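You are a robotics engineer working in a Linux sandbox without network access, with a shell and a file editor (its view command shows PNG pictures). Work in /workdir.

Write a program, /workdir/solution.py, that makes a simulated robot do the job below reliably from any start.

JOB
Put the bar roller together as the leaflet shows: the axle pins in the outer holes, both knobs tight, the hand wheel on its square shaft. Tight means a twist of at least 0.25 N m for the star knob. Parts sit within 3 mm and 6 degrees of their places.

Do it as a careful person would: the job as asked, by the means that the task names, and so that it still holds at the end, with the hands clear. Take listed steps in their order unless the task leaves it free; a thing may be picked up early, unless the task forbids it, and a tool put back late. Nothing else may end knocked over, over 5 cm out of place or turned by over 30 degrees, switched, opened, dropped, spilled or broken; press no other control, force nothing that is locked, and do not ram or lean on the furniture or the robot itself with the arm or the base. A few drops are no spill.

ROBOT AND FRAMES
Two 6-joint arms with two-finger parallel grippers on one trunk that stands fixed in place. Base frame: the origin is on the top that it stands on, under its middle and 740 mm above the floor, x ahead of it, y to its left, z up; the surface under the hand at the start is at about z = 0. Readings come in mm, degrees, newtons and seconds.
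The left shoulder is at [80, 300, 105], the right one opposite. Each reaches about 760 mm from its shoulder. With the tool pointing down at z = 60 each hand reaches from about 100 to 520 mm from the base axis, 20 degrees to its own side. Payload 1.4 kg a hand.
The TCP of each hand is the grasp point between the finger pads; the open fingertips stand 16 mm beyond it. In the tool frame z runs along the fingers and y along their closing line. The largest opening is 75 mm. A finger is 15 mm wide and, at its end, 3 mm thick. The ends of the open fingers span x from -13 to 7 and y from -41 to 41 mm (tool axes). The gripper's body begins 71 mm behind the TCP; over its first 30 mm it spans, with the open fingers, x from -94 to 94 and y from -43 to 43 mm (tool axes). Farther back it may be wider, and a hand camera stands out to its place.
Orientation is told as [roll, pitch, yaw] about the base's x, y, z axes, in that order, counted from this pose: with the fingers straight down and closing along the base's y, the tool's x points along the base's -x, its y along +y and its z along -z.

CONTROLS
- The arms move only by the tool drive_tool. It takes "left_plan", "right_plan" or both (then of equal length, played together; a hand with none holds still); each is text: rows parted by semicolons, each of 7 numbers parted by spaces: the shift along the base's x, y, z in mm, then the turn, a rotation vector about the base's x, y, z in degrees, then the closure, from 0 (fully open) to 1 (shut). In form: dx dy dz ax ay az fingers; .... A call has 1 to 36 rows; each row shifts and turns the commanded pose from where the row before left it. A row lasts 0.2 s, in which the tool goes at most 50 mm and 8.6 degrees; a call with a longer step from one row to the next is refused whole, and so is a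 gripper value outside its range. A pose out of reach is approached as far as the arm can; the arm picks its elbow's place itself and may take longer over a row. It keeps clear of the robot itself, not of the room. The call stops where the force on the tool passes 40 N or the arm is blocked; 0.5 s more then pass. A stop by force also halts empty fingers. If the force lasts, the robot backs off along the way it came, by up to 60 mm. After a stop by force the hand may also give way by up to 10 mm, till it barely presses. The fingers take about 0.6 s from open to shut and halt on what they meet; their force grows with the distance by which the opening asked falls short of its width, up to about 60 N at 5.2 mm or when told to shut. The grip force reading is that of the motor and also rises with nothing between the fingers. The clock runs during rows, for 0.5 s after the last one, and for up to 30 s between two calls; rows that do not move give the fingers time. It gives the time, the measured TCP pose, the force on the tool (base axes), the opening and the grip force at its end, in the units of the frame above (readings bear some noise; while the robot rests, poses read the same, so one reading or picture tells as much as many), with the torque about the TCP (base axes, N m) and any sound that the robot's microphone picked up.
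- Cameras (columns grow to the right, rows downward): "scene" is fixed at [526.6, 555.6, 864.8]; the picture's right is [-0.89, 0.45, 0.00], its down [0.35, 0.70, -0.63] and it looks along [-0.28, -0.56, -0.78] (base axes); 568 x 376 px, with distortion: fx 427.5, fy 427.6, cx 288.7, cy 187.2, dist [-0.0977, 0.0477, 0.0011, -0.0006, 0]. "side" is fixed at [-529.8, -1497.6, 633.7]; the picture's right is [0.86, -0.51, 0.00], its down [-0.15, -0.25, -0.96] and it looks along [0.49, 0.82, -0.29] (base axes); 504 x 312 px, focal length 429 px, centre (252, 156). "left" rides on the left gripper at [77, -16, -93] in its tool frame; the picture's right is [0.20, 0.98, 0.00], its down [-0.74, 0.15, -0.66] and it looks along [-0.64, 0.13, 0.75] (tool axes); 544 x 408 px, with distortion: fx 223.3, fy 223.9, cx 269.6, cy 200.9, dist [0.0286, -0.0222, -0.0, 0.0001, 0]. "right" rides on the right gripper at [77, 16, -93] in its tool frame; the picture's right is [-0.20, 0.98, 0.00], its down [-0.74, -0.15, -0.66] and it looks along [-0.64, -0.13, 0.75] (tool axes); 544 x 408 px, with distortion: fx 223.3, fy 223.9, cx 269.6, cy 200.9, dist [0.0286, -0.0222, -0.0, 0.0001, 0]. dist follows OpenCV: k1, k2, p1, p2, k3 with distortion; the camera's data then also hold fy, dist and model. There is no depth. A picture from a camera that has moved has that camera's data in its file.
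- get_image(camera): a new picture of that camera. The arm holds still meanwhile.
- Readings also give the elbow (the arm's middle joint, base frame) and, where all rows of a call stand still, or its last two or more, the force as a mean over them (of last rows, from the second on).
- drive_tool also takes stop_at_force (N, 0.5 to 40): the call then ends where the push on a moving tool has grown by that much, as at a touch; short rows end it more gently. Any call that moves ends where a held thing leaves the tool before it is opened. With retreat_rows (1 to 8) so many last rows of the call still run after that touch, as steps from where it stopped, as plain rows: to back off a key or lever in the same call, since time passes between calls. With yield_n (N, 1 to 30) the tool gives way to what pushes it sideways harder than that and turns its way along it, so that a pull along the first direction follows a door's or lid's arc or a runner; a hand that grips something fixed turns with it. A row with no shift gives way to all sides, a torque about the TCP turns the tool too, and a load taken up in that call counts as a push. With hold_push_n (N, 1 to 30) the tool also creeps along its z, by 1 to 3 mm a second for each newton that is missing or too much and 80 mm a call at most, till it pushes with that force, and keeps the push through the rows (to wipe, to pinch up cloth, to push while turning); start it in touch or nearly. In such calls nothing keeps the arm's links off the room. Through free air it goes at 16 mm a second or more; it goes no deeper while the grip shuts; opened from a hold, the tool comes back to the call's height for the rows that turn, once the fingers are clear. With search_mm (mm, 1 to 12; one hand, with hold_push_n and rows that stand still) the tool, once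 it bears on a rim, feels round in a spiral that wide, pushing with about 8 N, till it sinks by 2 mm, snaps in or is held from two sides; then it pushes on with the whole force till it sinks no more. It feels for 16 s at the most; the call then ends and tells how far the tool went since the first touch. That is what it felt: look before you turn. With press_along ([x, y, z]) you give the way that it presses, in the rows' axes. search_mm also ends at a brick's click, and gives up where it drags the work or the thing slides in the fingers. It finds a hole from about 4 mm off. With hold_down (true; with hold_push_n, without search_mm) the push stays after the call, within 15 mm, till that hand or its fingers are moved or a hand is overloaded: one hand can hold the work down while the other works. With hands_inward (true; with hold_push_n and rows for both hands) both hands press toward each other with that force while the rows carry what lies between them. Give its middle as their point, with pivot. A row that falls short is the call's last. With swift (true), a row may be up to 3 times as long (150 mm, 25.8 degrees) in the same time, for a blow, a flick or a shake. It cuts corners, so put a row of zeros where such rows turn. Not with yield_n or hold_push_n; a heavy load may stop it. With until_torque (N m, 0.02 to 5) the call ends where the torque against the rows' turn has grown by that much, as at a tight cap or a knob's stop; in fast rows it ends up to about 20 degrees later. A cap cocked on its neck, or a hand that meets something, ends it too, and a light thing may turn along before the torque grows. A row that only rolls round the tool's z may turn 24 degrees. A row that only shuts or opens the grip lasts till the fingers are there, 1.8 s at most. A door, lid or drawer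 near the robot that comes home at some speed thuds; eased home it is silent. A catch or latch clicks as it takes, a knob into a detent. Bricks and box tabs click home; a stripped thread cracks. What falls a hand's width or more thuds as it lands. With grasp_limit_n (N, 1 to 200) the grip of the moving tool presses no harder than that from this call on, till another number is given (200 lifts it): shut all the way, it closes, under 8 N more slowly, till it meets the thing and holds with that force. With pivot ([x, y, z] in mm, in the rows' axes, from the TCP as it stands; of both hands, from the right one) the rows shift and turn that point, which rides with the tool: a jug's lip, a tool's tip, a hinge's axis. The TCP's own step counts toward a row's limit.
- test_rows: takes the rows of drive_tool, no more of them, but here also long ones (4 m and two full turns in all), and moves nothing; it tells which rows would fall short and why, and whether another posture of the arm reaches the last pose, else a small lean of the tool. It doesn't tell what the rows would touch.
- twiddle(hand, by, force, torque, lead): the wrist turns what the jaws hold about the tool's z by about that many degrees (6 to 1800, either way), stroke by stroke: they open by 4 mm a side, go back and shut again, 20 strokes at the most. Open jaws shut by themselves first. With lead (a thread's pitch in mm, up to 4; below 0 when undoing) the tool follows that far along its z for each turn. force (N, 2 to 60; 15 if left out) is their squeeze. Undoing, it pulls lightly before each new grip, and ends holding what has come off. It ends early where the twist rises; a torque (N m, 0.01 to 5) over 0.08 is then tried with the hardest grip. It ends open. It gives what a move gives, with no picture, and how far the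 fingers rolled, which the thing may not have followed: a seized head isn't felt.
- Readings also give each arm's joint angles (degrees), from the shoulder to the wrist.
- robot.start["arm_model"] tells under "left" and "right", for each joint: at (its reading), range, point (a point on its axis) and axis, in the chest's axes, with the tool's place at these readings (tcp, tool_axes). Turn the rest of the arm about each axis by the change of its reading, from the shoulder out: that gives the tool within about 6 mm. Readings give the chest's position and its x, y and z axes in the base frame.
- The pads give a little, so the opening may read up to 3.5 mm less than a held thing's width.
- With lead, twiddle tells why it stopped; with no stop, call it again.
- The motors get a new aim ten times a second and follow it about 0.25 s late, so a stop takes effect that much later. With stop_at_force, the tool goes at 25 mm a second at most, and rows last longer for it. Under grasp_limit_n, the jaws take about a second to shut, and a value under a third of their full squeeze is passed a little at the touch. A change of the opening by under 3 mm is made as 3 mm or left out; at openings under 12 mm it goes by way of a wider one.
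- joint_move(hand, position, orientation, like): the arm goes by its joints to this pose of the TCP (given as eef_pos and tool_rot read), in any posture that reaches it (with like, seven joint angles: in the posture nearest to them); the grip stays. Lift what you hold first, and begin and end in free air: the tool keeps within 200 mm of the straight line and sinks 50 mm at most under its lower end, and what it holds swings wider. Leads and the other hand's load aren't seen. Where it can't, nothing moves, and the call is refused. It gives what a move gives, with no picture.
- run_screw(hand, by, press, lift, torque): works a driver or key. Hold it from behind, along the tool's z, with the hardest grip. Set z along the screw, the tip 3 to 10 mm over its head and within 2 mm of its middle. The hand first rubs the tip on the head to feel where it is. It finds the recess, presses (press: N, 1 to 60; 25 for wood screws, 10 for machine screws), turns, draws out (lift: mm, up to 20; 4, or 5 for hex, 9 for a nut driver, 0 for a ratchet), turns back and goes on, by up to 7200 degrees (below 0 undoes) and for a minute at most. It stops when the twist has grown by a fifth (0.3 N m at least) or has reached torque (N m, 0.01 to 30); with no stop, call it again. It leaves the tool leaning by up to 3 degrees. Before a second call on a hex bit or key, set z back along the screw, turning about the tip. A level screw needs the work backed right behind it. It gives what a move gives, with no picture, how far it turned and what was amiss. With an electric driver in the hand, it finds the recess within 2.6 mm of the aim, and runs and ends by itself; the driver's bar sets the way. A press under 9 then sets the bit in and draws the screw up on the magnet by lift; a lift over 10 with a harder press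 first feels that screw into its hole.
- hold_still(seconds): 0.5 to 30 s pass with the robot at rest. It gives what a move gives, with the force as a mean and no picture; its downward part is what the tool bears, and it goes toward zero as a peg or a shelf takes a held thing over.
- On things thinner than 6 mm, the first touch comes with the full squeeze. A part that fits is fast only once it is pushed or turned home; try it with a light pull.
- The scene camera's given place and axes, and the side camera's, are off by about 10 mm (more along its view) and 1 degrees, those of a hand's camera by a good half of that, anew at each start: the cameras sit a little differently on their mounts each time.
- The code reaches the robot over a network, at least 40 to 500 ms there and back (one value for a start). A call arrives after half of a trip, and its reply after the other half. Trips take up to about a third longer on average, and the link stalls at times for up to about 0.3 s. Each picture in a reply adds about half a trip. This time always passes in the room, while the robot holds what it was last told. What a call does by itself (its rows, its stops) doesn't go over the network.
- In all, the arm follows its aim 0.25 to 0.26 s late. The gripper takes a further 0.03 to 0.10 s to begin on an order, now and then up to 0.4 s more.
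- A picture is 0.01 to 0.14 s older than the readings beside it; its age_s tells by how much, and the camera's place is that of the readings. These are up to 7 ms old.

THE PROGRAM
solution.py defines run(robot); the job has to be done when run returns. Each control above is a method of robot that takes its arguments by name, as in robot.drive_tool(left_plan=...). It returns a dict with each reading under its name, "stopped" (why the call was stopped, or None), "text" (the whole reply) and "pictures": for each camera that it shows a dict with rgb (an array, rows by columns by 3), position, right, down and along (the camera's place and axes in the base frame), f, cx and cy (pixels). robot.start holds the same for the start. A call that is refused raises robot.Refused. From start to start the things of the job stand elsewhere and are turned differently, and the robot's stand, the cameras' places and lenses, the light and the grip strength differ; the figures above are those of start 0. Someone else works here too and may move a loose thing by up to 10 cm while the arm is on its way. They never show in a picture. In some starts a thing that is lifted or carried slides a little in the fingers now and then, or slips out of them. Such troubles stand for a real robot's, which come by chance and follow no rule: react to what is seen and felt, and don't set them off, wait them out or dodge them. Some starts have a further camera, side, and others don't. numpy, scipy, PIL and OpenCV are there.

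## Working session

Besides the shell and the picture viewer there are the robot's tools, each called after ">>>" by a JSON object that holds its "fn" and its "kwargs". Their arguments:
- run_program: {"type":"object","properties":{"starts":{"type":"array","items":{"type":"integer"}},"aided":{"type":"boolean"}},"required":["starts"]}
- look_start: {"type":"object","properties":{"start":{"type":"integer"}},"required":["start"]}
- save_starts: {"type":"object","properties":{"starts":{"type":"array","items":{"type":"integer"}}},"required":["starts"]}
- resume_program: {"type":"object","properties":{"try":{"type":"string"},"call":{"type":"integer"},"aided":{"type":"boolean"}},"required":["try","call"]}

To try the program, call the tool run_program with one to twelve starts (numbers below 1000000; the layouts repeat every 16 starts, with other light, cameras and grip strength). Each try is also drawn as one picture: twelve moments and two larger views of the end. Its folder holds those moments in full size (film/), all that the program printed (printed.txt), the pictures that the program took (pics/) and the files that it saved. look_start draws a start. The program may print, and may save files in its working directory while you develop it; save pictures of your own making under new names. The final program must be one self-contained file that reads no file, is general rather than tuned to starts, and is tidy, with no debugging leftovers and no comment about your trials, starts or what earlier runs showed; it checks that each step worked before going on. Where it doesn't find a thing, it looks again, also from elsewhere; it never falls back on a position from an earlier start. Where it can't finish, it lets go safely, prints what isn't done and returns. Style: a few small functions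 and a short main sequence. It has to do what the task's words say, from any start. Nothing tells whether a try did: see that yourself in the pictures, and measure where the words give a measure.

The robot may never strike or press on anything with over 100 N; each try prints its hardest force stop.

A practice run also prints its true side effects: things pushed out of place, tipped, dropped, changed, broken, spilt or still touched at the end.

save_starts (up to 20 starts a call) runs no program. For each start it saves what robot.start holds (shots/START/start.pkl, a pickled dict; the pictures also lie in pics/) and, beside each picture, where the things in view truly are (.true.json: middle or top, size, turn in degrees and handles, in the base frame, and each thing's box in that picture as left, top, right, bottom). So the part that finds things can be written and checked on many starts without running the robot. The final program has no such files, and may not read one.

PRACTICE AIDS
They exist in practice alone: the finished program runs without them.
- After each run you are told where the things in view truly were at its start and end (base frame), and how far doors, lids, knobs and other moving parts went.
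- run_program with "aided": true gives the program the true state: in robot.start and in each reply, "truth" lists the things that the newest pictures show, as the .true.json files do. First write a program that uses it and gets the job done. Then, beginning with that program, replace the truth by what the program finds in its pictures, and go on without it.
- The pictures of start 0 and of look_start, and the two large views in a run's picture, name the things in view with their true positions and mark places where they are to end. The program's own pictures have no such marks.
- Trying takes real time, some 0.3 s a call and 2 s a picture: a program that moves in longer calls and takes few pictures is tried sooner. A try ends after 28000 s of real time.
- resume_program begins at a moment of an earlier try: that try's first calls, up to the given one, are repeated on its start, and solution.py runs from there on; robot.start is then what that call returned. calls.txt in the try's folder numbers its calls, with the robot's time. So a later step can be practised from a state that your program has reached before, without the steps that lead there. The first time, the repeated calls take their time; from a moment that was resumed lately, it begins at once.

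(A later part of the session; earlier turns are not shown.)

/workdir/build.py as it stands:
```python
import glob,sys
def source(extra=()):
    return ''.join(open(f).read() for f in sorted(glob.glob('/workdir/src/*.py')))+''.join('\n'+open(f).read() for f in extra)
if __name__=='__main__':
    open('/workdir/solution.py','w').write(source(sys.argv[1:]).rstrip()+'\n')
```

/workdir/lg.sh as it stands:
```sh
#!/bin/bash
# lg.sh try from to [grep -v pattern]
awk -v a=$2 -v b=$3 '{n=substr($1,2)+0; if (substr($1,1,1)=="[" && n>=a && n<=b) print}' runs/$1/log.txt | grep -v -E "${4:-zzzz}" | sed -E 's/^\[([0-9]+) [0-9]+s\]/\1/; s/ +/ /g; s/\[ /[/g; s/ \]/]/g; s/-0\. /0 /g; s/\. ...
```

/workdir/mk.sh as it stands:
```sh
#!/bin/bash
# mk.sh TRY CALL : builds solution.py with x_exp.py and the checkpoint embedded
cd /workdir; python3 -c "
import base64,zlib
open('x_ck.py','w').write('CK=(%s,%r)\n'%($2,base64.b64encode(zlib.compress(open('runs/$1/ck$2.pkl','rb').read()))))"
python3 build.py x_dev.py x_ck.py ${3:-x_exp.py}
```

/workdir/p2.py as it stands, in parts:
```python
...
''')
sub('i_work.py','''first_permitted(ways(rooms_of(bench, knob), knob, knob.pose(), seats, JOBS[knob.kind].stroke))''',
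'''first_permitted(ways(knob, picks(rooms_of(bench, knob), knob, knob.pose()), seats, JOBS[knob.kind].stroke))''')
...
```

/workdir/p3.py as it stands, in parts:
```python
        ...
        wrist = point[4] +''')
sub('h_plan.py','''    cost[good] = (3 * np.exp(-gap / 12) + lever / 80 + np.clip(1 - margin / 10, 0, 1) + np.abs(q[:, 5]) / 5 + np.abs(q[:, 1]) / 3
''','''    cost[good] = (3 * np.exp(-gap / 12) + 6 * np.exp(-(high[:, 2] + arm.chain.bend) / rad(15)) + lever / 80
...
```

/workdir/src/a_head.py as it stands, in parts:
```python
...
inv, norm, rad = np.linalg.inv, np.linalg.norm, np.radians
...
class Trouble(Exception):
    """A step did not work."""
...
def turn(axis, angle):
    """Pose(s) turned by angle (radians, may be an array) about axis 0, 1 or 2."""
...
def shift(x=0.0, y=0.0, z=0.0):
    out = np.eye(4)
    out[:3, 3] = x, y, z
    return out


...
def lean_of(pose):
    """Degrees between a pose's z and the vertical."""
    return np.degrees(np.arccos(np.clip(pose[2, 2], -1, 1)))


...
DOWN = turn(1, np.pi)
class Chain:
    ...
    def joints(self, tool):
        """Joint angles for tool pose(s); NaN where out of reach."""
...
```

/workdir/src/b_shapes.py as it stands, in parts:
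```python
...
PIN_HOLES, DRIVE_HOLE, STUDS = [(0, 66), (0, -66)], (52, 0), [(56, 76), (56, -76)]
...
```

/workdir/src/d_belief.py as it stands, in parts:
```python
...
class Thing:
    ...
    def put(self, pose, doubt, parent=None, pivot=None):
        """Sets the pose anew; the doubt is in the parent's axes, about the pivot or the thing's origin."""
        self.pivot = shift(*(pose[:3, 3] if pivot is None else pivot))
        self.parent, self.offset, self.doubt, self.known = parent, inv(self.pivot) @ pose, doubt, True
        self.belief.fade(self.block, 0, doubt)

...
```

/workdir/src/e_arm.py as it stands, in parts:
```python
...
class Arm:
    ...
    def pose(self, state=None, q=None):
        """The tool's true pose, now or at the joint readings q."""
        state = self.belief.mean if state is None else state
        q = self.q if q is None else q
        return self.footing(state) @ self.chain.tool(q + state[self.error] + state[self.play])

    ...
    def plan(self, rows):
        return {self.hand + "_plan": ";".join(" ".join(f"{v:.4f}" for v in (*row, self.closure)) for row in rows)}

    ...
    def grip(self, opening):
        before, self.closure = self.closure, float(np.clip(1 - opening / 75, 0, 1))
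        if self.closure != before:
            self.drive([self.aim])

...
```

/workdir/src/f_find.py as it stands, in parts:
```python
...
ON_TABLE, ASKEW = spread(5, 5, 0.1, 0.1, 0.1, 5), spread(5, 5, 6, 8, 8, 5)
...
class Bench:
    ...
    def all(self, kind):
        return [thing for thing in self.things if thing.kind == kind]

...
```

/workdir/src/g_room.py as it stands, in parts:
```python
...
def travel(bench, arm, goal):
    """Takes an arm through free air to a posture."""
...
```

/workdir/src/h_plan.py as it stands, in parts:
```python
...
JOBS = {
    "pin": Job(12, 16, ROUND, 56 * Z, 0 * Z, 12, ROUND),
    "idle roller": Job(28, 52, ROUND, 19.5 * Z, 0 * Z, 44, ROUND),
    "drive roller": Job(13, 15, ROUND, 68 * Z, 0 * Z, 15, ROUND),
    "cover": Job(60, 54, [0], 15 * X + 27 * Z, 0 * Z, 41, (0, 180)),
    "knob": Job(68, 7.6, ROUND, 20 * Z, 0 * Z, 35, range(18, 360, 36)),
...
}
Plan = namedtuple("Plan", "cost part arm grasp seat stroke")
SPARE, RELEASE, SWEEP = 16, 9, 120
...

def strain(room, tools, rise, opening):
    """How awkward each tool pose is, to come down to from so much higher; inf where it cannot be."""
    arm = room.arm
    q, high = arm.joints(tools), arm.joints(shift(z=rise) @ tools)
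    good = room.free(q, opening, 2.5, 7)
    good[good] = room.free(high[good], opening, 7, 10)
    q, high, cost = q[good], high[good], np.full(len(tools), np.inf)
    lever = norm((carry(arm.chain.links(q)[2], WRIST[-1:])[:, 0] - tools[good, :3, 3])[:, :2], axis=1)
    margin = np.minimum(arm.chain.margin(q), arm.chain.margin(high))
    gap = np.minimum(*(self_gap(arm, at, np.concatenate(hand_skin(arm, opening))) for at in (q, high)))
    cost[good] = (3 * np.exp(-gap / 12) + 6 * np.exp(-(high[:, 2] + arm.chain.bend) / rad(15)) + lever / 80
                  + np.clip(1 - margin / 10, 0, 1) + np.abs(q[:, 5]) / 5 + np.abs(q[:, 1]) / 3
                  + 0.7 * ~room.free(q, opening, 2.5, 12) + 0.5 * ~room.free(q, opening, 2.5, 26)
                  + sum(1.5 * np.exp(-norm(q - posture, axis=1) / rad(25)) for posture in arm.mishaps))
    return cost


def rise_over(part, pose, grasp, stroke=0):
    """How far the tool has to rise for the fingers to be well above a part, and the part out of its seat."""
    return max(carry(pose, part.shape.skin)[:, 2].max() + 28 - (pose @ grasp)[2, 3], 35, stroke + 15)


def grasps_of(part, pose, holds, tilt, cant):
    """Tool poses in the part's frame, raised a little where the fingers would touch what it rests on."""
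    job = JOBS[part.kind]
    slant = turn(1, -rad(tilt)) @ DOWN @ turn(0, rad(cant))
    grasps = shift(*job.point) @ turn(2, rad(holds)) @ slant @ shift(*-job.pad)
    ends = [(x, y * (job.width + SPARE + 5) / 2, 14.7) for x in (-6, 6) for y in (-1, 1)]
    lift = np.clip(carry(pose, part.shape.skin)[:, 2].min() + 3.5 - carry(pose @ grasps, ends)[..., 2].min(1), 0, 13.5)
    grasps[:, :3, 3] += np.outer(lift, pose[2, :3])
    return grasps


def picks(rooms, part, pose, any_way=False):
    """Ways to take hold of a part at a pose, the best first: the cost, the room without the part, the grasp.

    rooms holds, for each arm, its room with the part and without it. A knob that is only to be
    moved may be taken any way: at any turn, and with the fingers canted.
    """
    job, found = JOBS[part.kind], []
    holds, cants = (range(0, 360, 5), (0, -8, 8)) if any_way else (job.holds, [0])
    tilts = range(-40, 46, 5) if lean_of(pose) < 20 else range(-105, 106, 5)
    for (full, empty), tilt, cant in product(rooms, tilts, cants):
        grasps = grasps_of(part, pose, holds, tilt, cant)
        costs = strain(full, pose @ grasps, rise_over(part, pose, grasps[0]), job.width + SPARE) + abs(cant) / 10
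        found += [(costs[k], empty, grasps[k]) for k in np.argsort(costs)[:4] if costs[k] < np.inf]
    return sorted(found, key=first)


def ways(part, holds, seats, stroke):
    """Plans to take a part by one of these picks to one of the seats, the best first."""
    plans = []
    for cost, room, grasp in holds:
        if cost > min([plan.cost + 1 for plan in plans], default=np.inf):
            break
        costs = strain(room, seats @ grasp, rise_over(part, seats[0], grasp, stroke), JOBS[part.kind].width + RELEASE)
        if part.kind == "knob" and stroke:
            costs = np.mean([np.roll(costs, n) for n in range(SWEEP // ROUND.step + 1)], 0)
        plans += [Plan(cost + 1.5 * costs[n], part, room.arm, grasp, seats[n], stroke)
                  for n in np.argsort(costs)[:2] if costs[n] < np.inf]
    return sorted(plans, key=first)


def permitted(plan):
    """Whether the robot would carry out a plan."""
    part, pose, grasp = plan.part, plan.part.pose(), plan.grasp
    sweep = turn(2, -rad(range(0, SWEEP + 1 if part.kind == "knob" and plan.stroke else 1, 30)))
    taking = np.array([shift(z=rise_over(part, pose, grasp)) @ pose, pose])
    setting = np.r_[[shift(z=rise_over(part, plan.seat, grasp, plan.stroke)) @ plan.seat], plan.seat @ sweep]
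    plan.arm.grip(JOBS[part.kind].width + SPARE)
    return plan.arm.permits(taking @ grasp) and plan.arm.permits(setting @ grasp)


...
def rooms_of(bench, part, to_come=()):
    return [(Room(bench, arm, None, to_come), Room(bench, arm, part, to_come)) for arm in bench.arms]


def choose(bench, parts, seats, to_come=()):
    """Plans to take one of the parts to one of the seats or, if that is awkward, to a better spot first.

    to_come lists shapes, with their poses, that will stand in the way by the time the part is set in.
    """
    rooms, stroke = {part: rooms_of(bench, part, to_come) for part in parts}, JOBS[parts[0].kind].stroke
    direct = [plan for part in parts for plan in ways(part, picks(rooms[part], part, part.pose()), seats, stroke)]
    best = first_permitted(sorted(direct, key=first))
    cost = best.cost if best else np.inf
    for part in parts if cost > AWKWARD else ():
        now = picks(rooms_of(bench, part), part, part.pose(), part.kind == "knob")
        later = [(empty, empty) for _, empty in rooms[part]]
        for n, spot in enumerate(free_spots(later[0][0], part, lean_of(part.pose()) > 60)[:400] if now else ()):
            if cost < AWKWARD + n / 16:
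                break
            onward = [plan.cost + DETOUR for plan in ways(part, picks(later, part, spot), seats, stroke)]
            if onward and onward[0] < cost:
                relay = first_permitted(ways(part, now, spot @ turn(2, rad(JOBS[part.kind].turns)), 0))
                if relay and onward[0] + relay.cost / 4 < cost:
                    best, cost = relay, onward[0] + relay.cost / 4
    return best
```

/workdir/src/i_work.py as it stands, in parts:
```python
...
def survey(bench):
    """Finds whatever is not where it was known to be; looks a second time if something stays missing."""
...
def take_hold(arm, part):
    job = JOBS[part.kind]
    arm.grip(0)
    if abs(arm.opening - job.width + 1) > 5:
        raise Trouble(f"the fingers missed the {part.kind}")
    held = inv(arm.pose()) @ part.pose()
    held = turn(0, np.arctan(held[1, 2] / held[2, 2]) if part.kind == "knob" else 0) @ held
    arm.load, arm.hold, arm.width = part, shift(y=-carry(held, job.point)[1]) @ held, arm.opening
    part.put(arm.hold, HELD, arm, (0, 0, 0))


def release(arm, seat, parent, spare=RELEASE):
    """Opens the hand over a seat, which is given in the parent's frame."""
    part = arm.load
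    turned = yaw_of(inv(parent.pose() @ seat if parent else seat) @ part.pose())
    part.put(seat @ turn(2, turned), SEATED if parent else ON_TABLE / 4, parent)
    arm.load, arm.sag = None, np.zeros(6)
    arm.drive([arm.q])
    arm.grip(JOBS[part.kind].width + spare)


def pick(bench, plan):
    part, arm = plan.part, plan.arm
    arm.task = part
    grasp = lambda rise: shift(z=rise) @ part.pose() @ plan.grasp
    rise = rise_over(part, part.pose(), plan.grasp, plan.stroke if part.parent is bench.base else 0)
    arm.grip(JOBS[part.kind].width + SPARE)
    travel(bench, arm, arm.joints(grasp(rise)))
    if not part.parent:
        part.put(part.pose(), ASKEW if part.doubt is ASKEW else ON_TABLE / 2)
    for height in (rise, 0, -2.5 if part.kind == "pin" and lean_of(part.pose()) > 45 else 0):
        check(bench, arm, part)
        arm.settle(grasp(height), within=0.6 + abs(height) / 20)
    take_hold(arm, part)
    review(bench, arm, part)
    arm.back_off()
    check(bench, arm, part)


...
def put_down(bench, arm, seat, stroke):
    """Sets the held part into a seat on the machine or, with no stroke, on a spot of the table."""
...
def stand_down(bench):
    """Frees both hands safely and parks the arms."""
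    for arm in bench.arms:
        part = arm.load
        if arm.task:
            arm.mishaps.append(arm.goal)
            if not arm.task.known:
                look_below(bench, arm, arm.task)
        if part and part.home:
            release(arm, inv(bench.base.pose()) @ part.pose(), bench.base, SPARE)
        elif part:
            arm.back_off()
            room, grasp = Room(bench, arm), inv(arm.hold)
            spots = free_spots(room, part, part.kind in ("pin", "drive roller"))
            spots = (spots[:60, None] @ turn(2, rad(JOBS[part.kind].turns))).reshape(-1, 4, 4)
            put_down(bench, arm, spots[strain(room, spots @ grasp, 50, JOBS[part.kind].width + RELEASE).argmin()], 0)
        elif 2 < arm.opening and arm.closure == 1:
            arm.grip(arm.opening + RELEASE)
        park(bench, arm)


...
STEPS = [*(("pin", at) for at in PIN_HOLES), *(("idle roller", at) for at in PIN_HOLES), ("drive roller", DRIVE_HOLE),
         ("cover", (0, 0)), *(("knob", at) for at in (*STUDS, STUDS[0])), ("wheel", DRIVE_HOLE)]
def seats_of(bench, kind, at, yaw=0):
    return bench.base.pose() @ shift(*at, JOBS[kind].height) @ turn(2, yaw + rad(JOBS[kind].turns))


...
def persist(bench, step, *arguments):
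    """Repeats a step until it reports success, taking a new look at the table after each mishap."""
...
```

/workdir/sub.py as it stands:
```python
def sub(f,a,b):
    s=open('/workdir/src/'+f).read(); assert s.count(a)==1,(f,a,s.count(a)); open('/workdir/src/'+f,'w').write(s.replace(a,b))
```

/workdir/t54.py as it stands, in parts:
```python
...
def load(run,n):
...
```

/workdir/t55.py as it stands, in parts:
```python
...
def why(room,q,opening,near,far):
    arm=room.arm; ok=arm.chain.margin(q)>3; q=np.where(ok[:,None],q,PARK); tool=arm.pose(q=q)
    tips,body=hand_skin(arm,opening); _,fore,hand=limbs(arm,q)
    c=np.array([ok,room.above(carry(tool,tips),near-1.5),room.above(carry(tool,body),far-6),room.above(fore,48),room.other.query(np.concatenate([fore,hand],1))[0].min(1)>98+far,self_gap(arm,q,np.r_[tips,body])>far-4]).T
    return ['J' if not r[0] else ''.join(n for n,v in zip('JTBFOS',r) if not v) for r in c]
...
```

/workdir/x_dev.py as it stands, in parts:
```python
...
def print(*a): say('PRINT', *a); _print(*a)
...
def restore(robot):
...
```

```bash
cd /workdir && python3 - <<'E'
from sub import sub
sub('h_plan.py','''Plan = namedtuple(''','''ENDWISE = JOBS["pin"]._replace(point=34 * Z, pad=11 * Z + 5 * X, width=68)
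Plan = namedtuple(''')
sub('h_plan.py','''def strain(room''','''def job_of(part, grasp):
    """How a part is held in a grasp: a pin that lies against something is taken by its ends."""
    return ENDWISE if abs(grasp[2, 1]) > 0.7 else JOBS[part.kind]


def opening_for(part, grasp, spare):
    return min(job_of(part, grasp).width + spare, 75)


def strain(room''')
sub('h_plan.py','''    job = JOBS[part.kind]
    slant = turn(1, -rad(tilt)) @ DOWN @ turn(0, rad(cant))
''','''    slant = turn(1, -rad(tilt)) @ DOWN @ turn(0, rad(cant))
    job = job_of(part, slant)
''')
sub('h_plan.py','''    rooms holds, for each arm, its room with the part and without it. A knob that is only to be
    moved may be taken any way: at any turn, and with the fingers canted.
    """
    job, found = JOBS[part.kind], []
    holds, cants = (range(0, 360, 5), (0, -8, 8)) if any_way else (job.holds, [0])
    tilts = range(-40, 46, 5) if lean_of(pose) < 20 else range(-105, 106, 5)
    for (full, empty), tilt, cant in product(rooms, tilts, cants):
        grasps = grasps_of(part, pose, holds, tilt, cant)
        costs = strain(full, pose @ grasps, rise_over(part, pose, grasps[0]), job.width + SPARE) + abs(cant) / 10
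        found += [(costs[k], empty, grasps[k]) for k in np.argsort(costs)[:4] if costs[k] < np.inf]
    return sorted(found, key=first)
''','''    rooms holds, for each arm, its room with the part and without it. For a move to another spot,
    a knob may also be taken at any turn or with the fingers canted, and a pin by its ends.
    """
    holds, tilts = JOBS[part.kind].holds, range(-40, 46, 5) if lean_of(pose) < 20 else range(-105, 106, 5)
    if relay and part.kind == "knob":
        return picks_at(rooms, part, pose, range(0, 360, 5), tilts, (0, -8, 8))
    found = picks_at(rooms, part, pose, holds, tilts, [0])
    if relay and part.kind == "pin" and not found:
        return picks_at(rooms, part, pose, range(0, 360, 5), [0], (-90, 90))
    return found
''')
sub('h_plan.py','''def picks(rooms, part, pose, any_way=False):
''','''def picks_at(rooms, part, pose, holds, tilts, cants):
    found = []
    for (full, empty), tilt, cant in product(rooms, tilts, cants):
        grasps = grasps_of(part, pose, holds, tilt, cant)
        costs = strain(full, pose @ grasps, rise_over(part, pose, grasps[0]), opening_for(part, grasps[0], SPARE))
        found += [(costs[k] + 0.8 * bool(cant), empty, grasps[k]) for k in np.argsort(costs)[:4] if costs[k] < np.inf]
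    return sorted(found, key=first)


def picks(rooms, part, pose, relay=False):
''')
sub('h_plan.py','''rise_over(part, seats[0], grasp, stroke), JOBS[part.kind].width + RELEASE)''','''rise_over(part, seats[0], grasp, stroke), opening_for(part, grasp, RELEASE))''')
sub('h_plan.py','''    plan.arm.grip(JOBS[part.kind].width + SPARE)''','''    plan.arm.grip(opening_for(part, grasp, SPARE))''')
sub('h_plan.py','''part.pose(), part.kind == "knob")''','''part.pose(), relay=True)''')
sub('i_work.py','''    job = JOBS[part.kind]
    arm.grip(0)
    if abs(arm.opening - job.width + 1) > 5:
        raise Trouble(f"the fingers missed the {part.kind}")
    held = inv(arm.pose()) @ part.pose()
''','''    arm.grip(0)
    held = inv(arm.pose()) @ part.pose()
    job = job_of(part, inv(held))
    if abs(arm.opening - job.width + 1) > 5:
        raise Trouble(f"the fingers missed the {part.kind}")
''')
sub('i_work.py','''    arm.grip(JOBS[part.kind].width + spare)''','''    arm.grip(opening_for(part, inv(arm.hold), spare))''')
sub('i_work.py','''    arm.grip(JOBS[part.kind].width + SPARE)
    travel(bench, arm, arm.joints(grasp(rise)))''','''    arm.grip(opening_for(part, plan.grasp, SPARE))
    travel(bench, arm, arm.joints(grasp(rise)))''')
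sub('i_work.py','''            put_down(bench, arm, spots[strain(room, spots @ grasp, 50, JOBS[part.kind].width + RELEASE).argmin()], 0)''','''            put_down(bench, arm, spots[strain(room, spots @ grasp, 50, opening_for(part, grasp, RELEASE)).argmin()], 0)''')
E
awk 'length>120{print FILENAME": "FNR}' src/*.py
cat > t66.py <<'E'
from t54 import *
for run,n in (('039_start49',262),('039_start50',200),('039_start54',255),('039_start55',210),('039_start72',242)):
    b=load(run,n); part=[t for t in b.all('pin') if not t.home][0]; part.known=True
    for flip in (0,1):
      if flip: part.put(part.pose()@shift(z=68)@DOWN,ON_TABLE)
      for b.leeway in (0,2,4,6):
        t0=time.time(); p=choose(b,[part],seats_of(b,'pin',PIN_HOLES[1]))
        print(run,flip,b.leeway,p and (p.arm.hand,round(p.cost,1),round(p.grasp[2,1],1),round(lean_of(DOWN@part.pose()@p.grasp)),p.seat[:3,3].round(),round(lean_of(p.seat))),'%.0fs'%(time.time()-t0))
        if p: break
E
python3 t66.py
```

```text
039_start49 0 0 None 1s
039_start49 0 2 None 1s
039_start49 0 4 None 1s
039_start49 0 6 ('right', np.float64(3.5), np.float64(-1.0), 0, array([ 370., -186.,    6.]), 90) 33s
039_start49 1 0 None 1s
039_start49 1 2 None 1s
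039_start49 1 4 None 1s
039_start49 1 6 ('left', np.float64(2.5), np.float64(1.0), 0, array([266., 124.,   6.]), 90) 37s
039_start50 0 0 None 1s
039_start50 0 2 None 1s
039_start50 0 4 None 1s
039_start50 0 6 None 1s
039_start50 1 0 None 1s
039_start50 1 2 None 1s
039_start50 1 4 None 1s
039_start50 1 6 None 1s
039_start54 0 0 ('left', np.float64(2.7), np.float64(1.0), 10, array([170., -66.,   6.]), 90) 31s
039_start54 1 0 ('left', np.float64(3.4), np.float64(-1.0), 15, array([170., -66.,   6.]), 90) 29s
039_start55 0 0 ('left', np.float64(4.5), np.float64(-1.0), 10, array([ 186., -116.,    6.]), 90) 35s
039_start55 1 0 ('left', np.float64(4.1), np.float64(1.0), 10, array([146., -76.,   6.]), 90) 31s
039_start72 0 0 ('left', np.float64(3.2), np.float64(-1.0), 15, array([170.,  54.,   6.]), 90) 27s
039_start72 1 0 ('right', np.float64(2.9), np.float64(1.0), 15, array([204., 100.,   6.]), 90) 23s
```

```bash
cd /workdir && cat > t67.py <<'E'
import sys; sys.argv=['x','[]']
from t55 import *
b=load('039_start50',200); part=[t for t in b.all('pin') if not t.home][0]; b.leeway=6; pose=part.pose()
print((inv(b.things[1].pose())@pose)[:3,3])
full=rooms_of(b,part)[0][0]
for cant in (-90,90):
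    g=grasps_of(part,pose,range(0,360,5),0,cant); T=pose@g
    lo=why(full,full.arm.joints(T),75,2.5,7); hi=why(full,full.arm.joints(shift(z=rise_over(part,pose,g[0]))@T),75,7,10)
    print(cant,[(round(np.degrees(np.arcsin(t[0,2]))),a+'/'+c) for a,c,t in zip(lo,hi,T) if a!='J'])
E
python3 t67.py
```

```text
[ -1.69 121.23   5.95]
-90 [(75, 'TB/B'), (70, 'TB/B'), (65, 'TB/B'), (60, 'TB/'), (55, 'TB/'), (50, 'T/'), (45, 'T/'), (40, 'T/'), (35, 'T/'), (30, 'T/'), (25, 'TB/'), (20, 'TB/'), (15, 'TB/B'), (10, 'TBF/B'), (5, 'TBF/BF'), (0, 'TBF/TBF'), (-5, 'TBF/TBF'), (-10, 'TBF/J')]
90 []
```

```bash
cd /workdir && cat > x_exp.py <<'E'
def experiment(robot):
    b = restore(robot)
    _look = look_round
    def limited(b):
        if b.surveys > 6: raise RuntimeError('too many surveys')
        return _look(b)
    globals()['look_round'] = limited
    stand_down(b); survey(b)
    for step in STEPS[1:2]: persist(b, install, *step)
    print('PINS DONE')
E
./mk.sh 039_start55 210
```

```text
(no output)
```

>>> {"fn": "resume_program", "kwargs": {"try": "039_start55", "call": 210, "aided": true}}

```text
start 55: the program ran to its end; ended at 760 s after 239 calls; force stops 0; side effects: none; picture: runs/040_start55/film.png
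truly, at the start (base frame, mm): axle pin middle [369.0, 337.0, 39.0], turned -97.0 degrees; idle roller middle [256.0, 195.0, 15.0], turned 176.0 degrees; axle pin middle [363.0, 293.0, 39.0], turned -97.0 degrees; idle roller middle [207.0, 104.0, 15.0], turned -82.0 degrees; drive roller middle [147.0, -18.0, 51.0], turned -123.0 degrees; cover plate middle [276.0, -391.0, 15.0], turned 173.0 degrees; hand wheel middle [549.0, -243.0, 14.0], turned 144.0 degrees; star knob middle [214.0, -263.0, 11.0], turned -43.0 degrees; star knob middle [94.0, -95.0, 11.0], turned -112.0 degrees; axle block middle [361.0, 273.0, 11.0], turned -97.0 degrees; leaflet middle [544.0, 95.0, 133.0], turned -94.0 degrees
truly, at the end (base frame, mm): axle pin middle [316.0, -46.0, 46.0], turned -171.0 degrees; idle roller middle [256.0, 195.0, 15.0], turned 176.0 degrees; axle pin middle [316.0, 86.0, 46.0], turned 93.0 degrees; idle roller middle [207.0, 104.0, 15.0], turned -82.0 degrees; drive roller middle [147.0, -18.0, 51.0], turned -123.0 degrees; cover plate middle [276.0, -391.0, 15.0], turned 173.0 degrees; hand wheel middle [549.0, -243.0, 14.0], turned 144.0 degrees; star knob middle [214.0, -263.0, 11.0], turned -43.0 degrees; star knob middle [94.0, -95.0, 11.0], turned -112.0 degrees; axle block middle [361.0, 273.0, 11.0], turned -97.0 degrees; leaflet middle [545.0, 94.0, 133.0], turned -94.0 degrees
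the fingers missed the pin
the pin cannot be reached
PINS DONE
calls 449 sim 760 s cpu 113 s
```

```bash
cd /workdir && W=150 ./lg.sh 040_start55 250 420 "glide|search|block" | head -60
```

```text
252 find pin True [401.5 261.2 6 75.3 65.2 -75.3] TRUE 316 86 z12 t0 | 394 233 z-2 t90
252 STEP pin (0, -66)
253 grip left 75 -> 75.0 0.1
255 grip left 75 -> 75.0 0.1
257 grip left 75 -> 75.0 0.1
258 grip left 75 -> 75.0 0.1
259 grip left 75 -> 75.0 0.1
260 grip left 75 -> 75.0 0.1
261 grip left 75 -> 75.0 0.1
262 grip left 75 -> 75.0 0.1
263 grip left 75 -> 75.0 0.1
264 grip left 75 -> 75.0 0.1
265 grip left 75 -> 75.0 0.1
266 plan pin left 4.3 tilt 90 RELAY [186 -76 6 24.2 90.3 -46.7]
266 grip left 75 -> 75.0 0.1
267 travel left [11.4 14.1 104.3 47.7 90.9 4.5] [392.3 229.2 54.9]
275 grip left 0 -> 0.0 42.0
275 PRINT the fingers missed the pin
275 STEP TROUBLE
277 travel left [0 -30 110 80 90 0.] [227.6 299.4 196.9]
279 travel right [0 -30 110 80 90 0.] [214.1 -304.2 193.3]
318 PRINT the pin cannot be reached
318 STEP TROUBLE
319 travel left [0 -30 110 80 90 0.] [225.2 298.3 195.9]
321 travel right [0 -30 110 80 90 0.] [215.4 -304.4 192.8]
360 find pin True [428.7 241.9 6 -72.1 67.4 72.1] TRUE 316 86 z12 t0 | 423 281 z0 t90
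361 grip left 28 -> 27.9 0.0
363 grip left 28 -> 27.9 0.0
365 plan pin left 8.7 tilt 40 RELAY [210 -60 0 0 0 -150.]
365 grip left 28 -> 27.9 0.0
366 travel left [-15.7 29.1 91.3 73.9 41.4 -106.6] [420.6 296.7 56.3]
367 pin ok 0.57/0.7/15 [430 243.8 6 -72.5 67.2 72.5] TRUE 423 281 z0 t90 y5
369 pin ok 0.61/0.8/19 [430.1 243.3 6 -72.4 67.2 72.4] TRUE 423 281 z0 t90 y5
371 pin ok 0.74/1.6/30 [430.2 243.3 6 -72.5 67.1 72.5] TRUE 423 281 z0 t90 y5
372 grip left 0 -> 10.5 56.5
373 pin ok 0.91/0.8/21 H[-27.9 0.3 49.8 61.9 0.1 -168.6] B[111.5 229.3 6.9 -73.3 66.5 72.4] TRUE 425 281 z-1 t90 y5
375 pin ok 0.93/0.8/22 H[-27.6 0.3 50.1 61.7 0 -168.7] B[110 228.1 37 -72.9 67.1 72.8] TRUE 423 280 z29 t90 y3
376 travel left [44.2 34.5 82.1 76.7 50.7 71.9] [219.7 -54.9 100.3]
377 pin ok 0.91/1.4/21 H[-27.9 0.1 49.5 60.8 0.1 -169.2] B[-103.7 -78.9 44.8 -0.1 -1.3 -148.6] TRUE 213 -59 z43 t179 y-155
386 pin ok 0.84/1.6/19 H[-26.8 -0.6 50.5 59.4 0.8 -168.9] B[-105.6 -80.2 9.3 -0.5 -1.5 -149.9] TRUE 212 -60 z7 t179 y-156
388 pin ok 0.97/0.9/24 H[-27.7 0 49.7 -61 0 169.3] B[-104.1 -76.6 2.7 1.1 1.4 -148.4] TRUE 212 -58 z1 t178 y-155
394 pin ok 0.94/2.0/22 H[-28.2 -0.1 49.1 -60.8 0.1 169.1] B[-107.3 -77.7 1.8 -0.6 0.2 -149.2] TRUE 209 -58 z0 t180 y-156
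396 grip left 21 -> 20.7 0.0
397 pin ok 0.87/1.5/43 [207.5 -60.3 0 0 0 -150.1] TRUE 210 -58 z0 t180 y-156
399 pin ok 0.54/1.1/13 [207.4 -60.1 0 0 0 -150.1] TRUE 210 -58 z0 t180 y-156
400 travel left [0 -30 110 80 90 0.] [227.4 296.4 198.5]
402 grip right 28 -> 28.2 0.0
404 plan pin right 0.9 tilt 10 
404 grip right 28 -> 28.2 0.0
405 travel right [58.4 2.7 107.3 58.6 87.4 -3.3] [205.2 -65.4 95.3]
406 pin ok 0.71/0.3/29 [208.3 -60.5 0 0 0 -150.1] TRUE 210 -58 z0 t180 y-156
408 pin ok 0.68/0.4/26 [208.4 -60.5 0 0 0 -150.1] TRUE 210 -58 z0 t180 y-156
414 pin ok 0.69/0.3/28 [208.4 -60.5 0 0 0 -150.1] TRUE 210 -58 z0 t180 y-156
415 grip right 0 -> 10.8 56.0
416 pin ok 0.62/1.0/12 H[10 0.2 55.4 -12.9 3.9 -149.5] B[-107.4 -77.5 0.3 0.3 -0.2 -149.] TRUE 209 -57 z0 t180 y-156
418 pin ok 0.89/1.3/28 H[9.7 0.8 55 -13 3 -148.8] B[-107.9 -77.9 35.6 -0.7 0.4 -149.8] TRUE 208 -58 z36 t180 y-156
419 travel right [44.7 19.6 84.8 64.6 88.2 -2.] [314.1 -49.4 104.9]
420 pin ok 0.97/0.9/32 H[10.2 0.3 55.1 -13.4 3.7 -149.2] B[-1.1 -64.4 48.7 0.8 0.2 -163.8] TRUE 314 -45 z49 t179 y-170
```

```bash
cd /workdir && ls && ls old && wc -l old/solution_038.py && diff -r src old/src_038
```

```text
S.py
V.py
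__pycache__
ba0.pkl
ba0.py
build.py
bun.py
cal0.pkl
cal0.py
cam.py
cov.py
devlib.py
dims.py
edge.py
exp.py
kfit.py
kin.py
lg.sh
mk.sh
mont.py
o1
o2
old
oracle2.pkl
oracle_q.pkl
p1.py
p2.py
p3.py
pics
pm.py
runs
shots
shots.py
solution.py
src
start0
sub.py
t1.py
t10.py
t11.py
t12.py
t13.py
t14.py
t15.py
t16.py
t17.py
t18.py
t19.py
t2.py
t20.py
t21.py
t22.py
t23.py
t24.py
t25.py
t26.py
t27.py
t28.py
t29.py
t3.py
t30.py
t31.py
t32.py
t33.py
t34.py
t35.py
t36.py
t37.py
t38.py
t39.py
t4.py
t40.py
t41.py
t42.py
t43.py
t44.py
t45.py
t46.py
t47.py
t48.py
t49.py
t5.py
t50.py
t51.py
t52.py
t53.py
t54.py
t55.py
t56.py
t57.py
t58.py
t59.py
t6.py
t60.py
t61.py
t62.py
t63.py
t64.py
t65.py
t66.py
t67.py
t7.py
t8.py
t9.py
tr.sh
v
x_chaos.py
x_ck.py
x_dev.py
x_exp.py
x_fr.py
x_orc.py
x_survey.py
solution_038.py
src_020
src_021
src_023
src_029
src_030
src_031
src_033
src_036
src_038
1577 old/solution_038.py
diff -r src/h_plan.py old/src_038/h_plan.py
17d16
< ENDWISE = JOBS["pin"]._replace(point=34 * Z, pad=11 * Z + 5 * X, width=68)
23,31d21
< def job_of(part, grasp):
<     """How a part is held in a grasp: a pin that lies against something is taken by its ends."""
<     return ENDWISE if abs(grasp[2, 1]) > 0.7 else JOBS[part.kind]
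< 
< 
< def opening_for(part, grasp, spare):
<     return min(job_of(part, grasp).width + spare, 75)
< 
< 
55a46
>     job = JOBS[part.kind]
57d47
<     job = job_of(part, slant)
65,74c55
< def picks_at(rooms, part, pose, holds, tilts, cants):
<     found = []
<     for (full, empty), tilt, cant in product(rooms, tilts, cants):
<         grasps = grasps_of(part, pose, holds, tilt, cant)
<         costs = strain(full, pose @ grasps, rise_over(part, pose, grasps[0]), opening_for(part, grasps[0], SPARE))
<         found += [(costs[k] + 0.8 * bool(cant), empty, grasps[k]) for k in np.argsort(costs)[:4] if costs[k] < np.inf]
<     return sorted(found, key=first)
< 
< 
< def picks(rooms, part, pose, relay=False):
---
> def picks(rooms, part, pose, any_way=False):
77,78c58,59
<     rooms holds, for each arm, its room with the part and without it. For a move to another spot,
<     a knob may also be taken at any turn or with the fingers canted, and a pin by its ends.
---
>     rooms holds, for each arm, its room with the part and without it. A knob that is only to be
>     moved may be taken any way: at any turn, and with the fingers canted.
80,86c61,68
<     holds, tilts = JOBS[part.kind].holds, range(-40, 46, 5) if lean_of(pose) < 20 else range(-105, 106, 5)
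<     if relay and part.kind == "knob":
<         return picks_at(rooms, part, pose, range(0, 360, 5), tilts, (0, -8, 8))
<     found = picks_at(rooms, part, pose, holds, tilts, [0])
<     if relay and part.kind == "pin" and not found:
<         return picks_at(rooms, part, pose, range(0, 360, 5), [0], (-90, 90))
<     return found
---
>     job, found = JOBS[part.kind], []
>     holds, cants = (range(0, 360, 5), (0, -8, 8)) if any_way else (job.holds, [0])
>     tilts = range(-40, 46, 5) if lean_of(pose) < 20 else range(-105, 106, 5)
>     for (full, empty), tilt, cant in product(rooms, tilts, cants):
>         grasps = grasps_of(part, pose, holds, tilt, cant)
>         costs = strain(full, pose @ grasps, rise_over(part, pose, grasps[0]), job.width + SPARE) + abs(cant) / 10
>         found += [(costs[k], empty, grasps[k]) for k in np.argsort(costs)[:4] if costs[k] < np.inf]
>     return sorted(found, key=first)
95c77
<         costs = strain(room, seats @ grasp, rise_over(part, seats[0], grasp, stroke), opening_for(part, grasp, RELEASE))
---
>         costs = strain(room, seats @ grasp, rise_over(part, seats[0], grasp, stroke), JOBS[part.kind].width + RELEASE)
109c91
<     plan.arm.grip(opening_for(part, grasp, SPARE))
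---
>     plan.arm.grip(JOBS[part.kind].width + SPARE)
144c126
<         now = picks(rooms_of(bench, part), part, part.pose(), relay=True)
---
>         now = picks(rooms_of(bench, part), part, part.pose(), part.kind == "knob")
diff -r src/i_work.py old/src_038/i_work.py
121a122
>     job = JOBS[part.kind]
123,124d123
<     held = inv(arm.pose()) @ part.pose()
<     job = job_of(part, inv(held))
126a126
>     held = inv(arm.pose()) @ part.pose()
139c139
<     arm.grip(opening_for(part, inv(arm.hold), spare))
---
>     arm.grip(JOBS[part.kind].width + spare)
147c147
<     arm.grip(opening_for(part, plan.grasp, SPARE))
---
>     arm.grip(JOBS[part.kind].width + SPARE)
293c293
<             put_down(bench, arm, spots[strain(room, spots @ grasp, 50, opening_for(part, grasp, RELEASE)).argmin()], 0)
---
>             put_down(bench, arm, spots[strain(room, spots @ grasp, 50, JOBS[part.kind].width + RELEASE).argmin()], 0)
```

```bash
cd /workdir && ./lg.sh 040_start55 262 278 | cut -c1-260 | head -80
```

```text
262 grip left 75 -> 75.0 0.1
263 grip left 75 -> 75.0 0.1
264 grip left 75 -> 75.0 0.1
265 grip left 75 -> 75.0 0.1
266 plan pin left 4.3 tilt 90 RELAY [186 -76 6 24.2 90.3 -46.7]
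266 grip left 75 -> 75.0 0.1
267 travel left [11.4 14.1 104.3 47.7 90.9 4.5] [392.3 229.2 54.9]
269 glide [-1 0 -0.6] [-0.2 0.4 0.] F [-3.8, 1.3, 0.7] L
271 glide [0.4 -0.2 0.7] [0.1 0 0.] F [-1.2, 1.1, 2.5] L
273 glide [-1 -0.4 -0.2] [-0.1 0.1 -0.] F [-2.2, 3.2, 1.7] L
274 glide [-0.4 0.4 -0.2] [0.1 0.1 0.1] F [-5.2, -0.1, -0.2] L
275 grip left 0 -> 0.0 42.0
275 PRINT the fingers missed the pin
275 STEP TROUBLE
276 glide [-0.3 0.7 -1.9] [0 0.3 -0.1] F [0.2, -1.3, -2.4] 
277 travel left [0 -30 110 80 90 0.] [227.6 299.4 196.9]
```

```bash
cd /workdir && cat V.py && sed -n 1,175p src/i_work.py
```

```text
from S import *
import sys,os,json,glob as _g
class Try:
    def __init__(s,d):
        s.d=d if d.startswith('runs') else 'runs/'+d
        s.views,s.fits,s.calls=pickle.load(open(s.d+'/log.pkl','rb'))
        pics=sorted((f for f in _g.glob(s.d+'/pics/*.json') if not f.endswith('true.json')),key=lambda f:int(os.path.basename(f).split('_')[0]))
        J=[(f,json.load(open(f))) for f in pics]; s.file={}; k=len(J)-1
        for n in sorted(s.views,reverse=True):
            p,h=s.views[n][:2]
            while k>=0 and not (h in J[k][0] and np.allclose(J[k][1]['position'],p['position'],atol=.06)): k-=1
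            s.file[n]=J[k][0][:-5]+'.png'; k-=1
    def view(s,n):
        p,h,op,tone=s.views[n]; v=View({**p,'rgb':cv2.imread(s.file[n])[:,:,::-1]}); v.gripper=gripper_shape(round(op)); v.hand=h; v.opening=op; return v
    def items(s,n,which=4):
        v=s.view(n); out=[]
        for f in s.fits:
            if f[0]==n:
                bl=[(v.gripper,f[7],2)]+[(SHAPES[k],p,.5) for k,p in f[6]]
                out.append((f[1],SHAPES[f[1]],f[which] if f[which] is not None else f[4],bl))
        return v,out
    def show(s,n,kinds=None,which=4,box=None,scale=2,gam=1,marks=True):
        v,it=s.items(n,which); it=[i[1:] for i in it if kinds is None or i[0] in kinds]
        im=show(v,it if marks else [],scale,crop=False,gam=gam)
        if box: im=im[box[1]*scale:box[3]*scale,box[0]*scale:box[2]*scale]
        return im
if __name__=='__main__':
    T=Try(sys.argv[1]); ns=[int(a) for a in sys.argv[2].split(',')]; box=eval(os.environ.get('BOX','None')); sc=int(os.environ.get('SC',1 if len(ns)>2 and not box else 2))
    mont([T.show(n,box=box,scale=sc,which=int(os.environ.get('W',4)),gam=float(os.environ.get('G',1)),marks=not os.environ.get('RAW')) for n in ns],int(os.environ.get('C',min(3,len(ns)))),labels=ns)


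# ---------------------------------------------------------------- looking

SURVEY = rad([(-7, -1, 82, 79, 88, 39), (-11, -11, 82, 79, 84, 80), (1, -19, 99, 81, 85, 77),
              (19, -11, 82, 79, 84, 80), (25, -11, 86, 80, 90, 0), (53, -13, 92, 81, 93, -37),
              (59, -19, 99, 81, 95, -77), (38, 0, 80, 77, 93, -82), (-5, -12, 88, 80, 90, -75)])
SEATED = spread(0.4, 0.4, 1, 0.5, 1, 3)
HELD, SLID = spread(0.7, 0.6, 1, 0.7, 1, 2), spread(1.5, 0.6, 1.5, 0.7, 1, 2)


def confirmed(bench, thing, views):
    """Whether the pictures show a thing where it is thought to be."""
    verdicts = [bench.measure(view, thing) for view in bench.best_views(thing, views)[:4]]
    return SEEN in verdicts and sum(verdicts) >= 0


def look_round(bench):
    """Pictures of the whole table by both hands, from other places each time."""
    views, bench.surveys = [], bench.surveys + 1
    for arm in bench.arms:
        for q in SURVEY + (bench.surveys > 1) * rad([6, 0, 0, 0, 0, 15]) * dice.uniform(-1, 1, SURVEY.shape):
            arm.drive([q], rest=1)
            views.append(arm.look())
        arm.drive([PARK], rest=1)
        arm.learn_camera(views[-len(SURVEY):])
    return views


def survey(bench):
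    """Finds whatever is not where it was known to be; looks a second time if something stays missing."""
    for _ in range(2):
        views = look_round(bench)
        if not bench.base.known and not bench.find(bench.base, views, spread(20, 20, 0.3, 0.1, 0.1, 5)):
            raise Trouble("the machine's base is not to be seen")
        for thing in bench.things[1:]:
            thing.known = thing.known and (thing.parent is not None or confirmed(bench, thing, views))
        for thing in bench.things[1:]:
            if not thing.known:
                bench.find(thing, views)
        if all(thing.known for thing in bench.things):
            break


def evidence(bench, view, part, *place):
    """Puts a part at a place, and tells how much the picture speaks for that."""
    part.put(*place)
    fit = bench.fit(view, part)
    return fit.evidence if fit else -99


def measure_load(bench, view, arm):
    """Measures the held part, allowing for its having slid or swung in the fingers; tells whether it is seen."""
    part, down, in_hand = arm.load, -arm.pose()[2, :3] * [1, 0, 1], (arm, (0, 0, 0))
    best = max(evidence(bench, view, part, arm.hold, HELD, *in_hand), 5) + 5, arm.hold, HELD
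    for drops, swings in ((range(-4, 33, 4), [0]), (range(-4, 21, 4), range(-28, 29, 4))):
        for drop, swing in product(drops, swings):
            hold = shift(*(drop * down)) @ turn(1, rad(swing)) @ arm.hold
            best = max(best, (evidence(bench, view, part, hold, SLID, *in_hand), hold, SLID), key=first)
        if best[0] > 10:
            break
    part.put(*best[1:], *in_hand)
    verdict = bench.measure(view, part)
    if verdict == SEEN and part.doubt is SLID:
        arm.hold = inv(arm.pose()) @ part.pose()
    return verdict


def review(bench, arm, part):
    """Takes a picture, and measures the machine and the part in it; tells whether the part was seen."""
    view = arm.look()
    for thing in bench.things:
        if thing.parent is bench.base:
            bench.belief.fade(thing.block, 0.9, SEATED)
        if thing is not part and thing.known and (bench.base in (thing, thing.parent) or thing is part.parent):
            bench.measure(view, thing)
    return measure_load(bench, view, arm) if part is arm.load else bench.measure(view, part)


def check(bench, arm, part):
    """Like review, but raises Trouble if two pictures show that the part is not there."""
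    if review(bench, arm, part) == ABSENT and review(bench, arm, part) != SEEN:
        if part is not arm.load:
            bench.disbelieve(part)
        raise Trouble(f"the {part.kind} is not where it should be")


def measure_square(bench):
    """Looks closely at the drive roller's square, and returns its turn on the base."""
    roller, = bench.all("drive roller")
    seat = shift(*DRIVE_HOLE, JOBS[roller.kind].height)
    tools = bench.base.pose() @ seat @ shift(z=125) @ turn(2, rad(ROUND)) @ turn(1, -rad(15)) @ DOWN
    costs = [strain(Room(bench, arm), tools, 5, 75) for arm in bench.arms]
    k, n = np.unravel_index(np.argmin(costs), np.shape(costs))
    arm = bench.arms[k]
    arm.grip(60)
    travel(bench, arm, arm.joints(tools[n]))
    review(bench, arm, roller)
    view, poses = arm.look(), seat @ turn(2, rad(range(0, 90, 6)))
    scores = [evidence(bench, view, roller, pose, SEATED, bench.base) for pose in poses]
    roller.put(poses[np.argmax(scores)], SEATED, bench.base)
    bench.measure(view, roller)
    park(bench, arm)
    return yaw_of(inv(bench.base.pose()) @ roller.pose())


# ---------------------------------------------------------------- handling parts

TWIST, LEAD = 0.5, 1.25 / (2 * np.pi)


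def out_of_reach(bench, parts):
    """Has the parts looked for anew and lets the next plan pass closer by things; raises Trouble."""
    bench.leeway = min(bench.leeway + 2, 6)
    for part in parts:
        if not part.home:
            bench.disbelieve(part)
    raise Trouble(f"the {parts[0].kind} cannot be reached")


def take_hold(arm, part):
    arm.grip(0)
    held = inv(arm.pose()) @ part.pose()
    job = job_of(part, inv(held))
    if abs(arm.opening - job.width + 1) > 5:
        raise Trouble(f"the fingers missed the {part.kind}")
    held = turn(0, np.arctan(held[1, 2] / held[2, 2]) if part.kind == "knob" else 0) @ held
    arm.load, arm.hold, arm.width = part, shift(y=-carry(held, job.point)[1]) @ held, arm.opening
    part.put(arm.hold, HELD, arm, (0, 0, 0))


def release(arm, seat, parent, spare=RELEASE):
    """Opens the hand over a seat, which is given in the parent's frame."""
    part = arm.load
    turned = yaw_of(inv(parent.pose() @ seat if parent else seat) @ part.pose())
    part.put(seat @ turn(2, turned), SEATED if parent else ON_TABLE / 4, parent)
    arm.load, arm.sag = None, np.zeros(6)
    arm.drive([arm.q])
    arm.grip(opening_for(part, inv(arm.hold), spare))


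def pick(bench, plan):
    part, arm = plan.part, plan.arm
    arm.task = part
    grasp = lambda rise: shift(z=rise) @ part.pose() @ plan.grasp
    rise = rise_over(part, part.pose(), plan.grasp, plan.stroke if part.parent is bench.base else 0)
    arm.grip(opening_for(part, plan.grasp, SPARE))
    travel(bench, arm, arm.joints(grasp(rise)))
    if not part.parent:
        part.put(part.pose(), ASKEW if part.doubt is ASKEW else ON_TABLE / 2)
    for height in (rise, 0, -2.5 if part.kind == "pin" and lean_of(part.pose()) > 45 else 0):
        check(bench, arm, part)
        arm.settle(grasp(height), within=0.6 + abs(height) / 20)
    take_hold(arm, part)
    review(bench, arm, part)
    arm.back_off()
    check(bench, arm, part)


def height_over(bench, part, seat):
    return (inv(bench.base.pose()) @ part.pose() - seat)[2, 3]


def new_aim(part, misses):
    """Where to try after so many misses: along a spiral round the seat and, on the square, turned to and fro."""
    twist = 5 * (misses % 3 - 1) if part.kind == "wheel" else 0
    return shift(*(0.8 * max(misses - 2, 0) ** 0.5 * carry(turn(2, 2.4 * misses), X))) @ turn(2, rad(twist))


def set_in(bench, arm, seat, stroke, slack):
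    """Lowers the held part to within slack of its seat step by step; where it meets a rim, lifts it and aims anew."""
    part, look = arm.load, check if stroke else review
    height = lambda: height_over(bench, part, seat)
    tool = lambda rise: bench.base.pose() @ shift(z=rise) @ seat @ aside @ inv(part.pose()) @ arm.pose()
    foot = lambda: carry(inv(arm.pose()), part.pose()[:3, 3])
```

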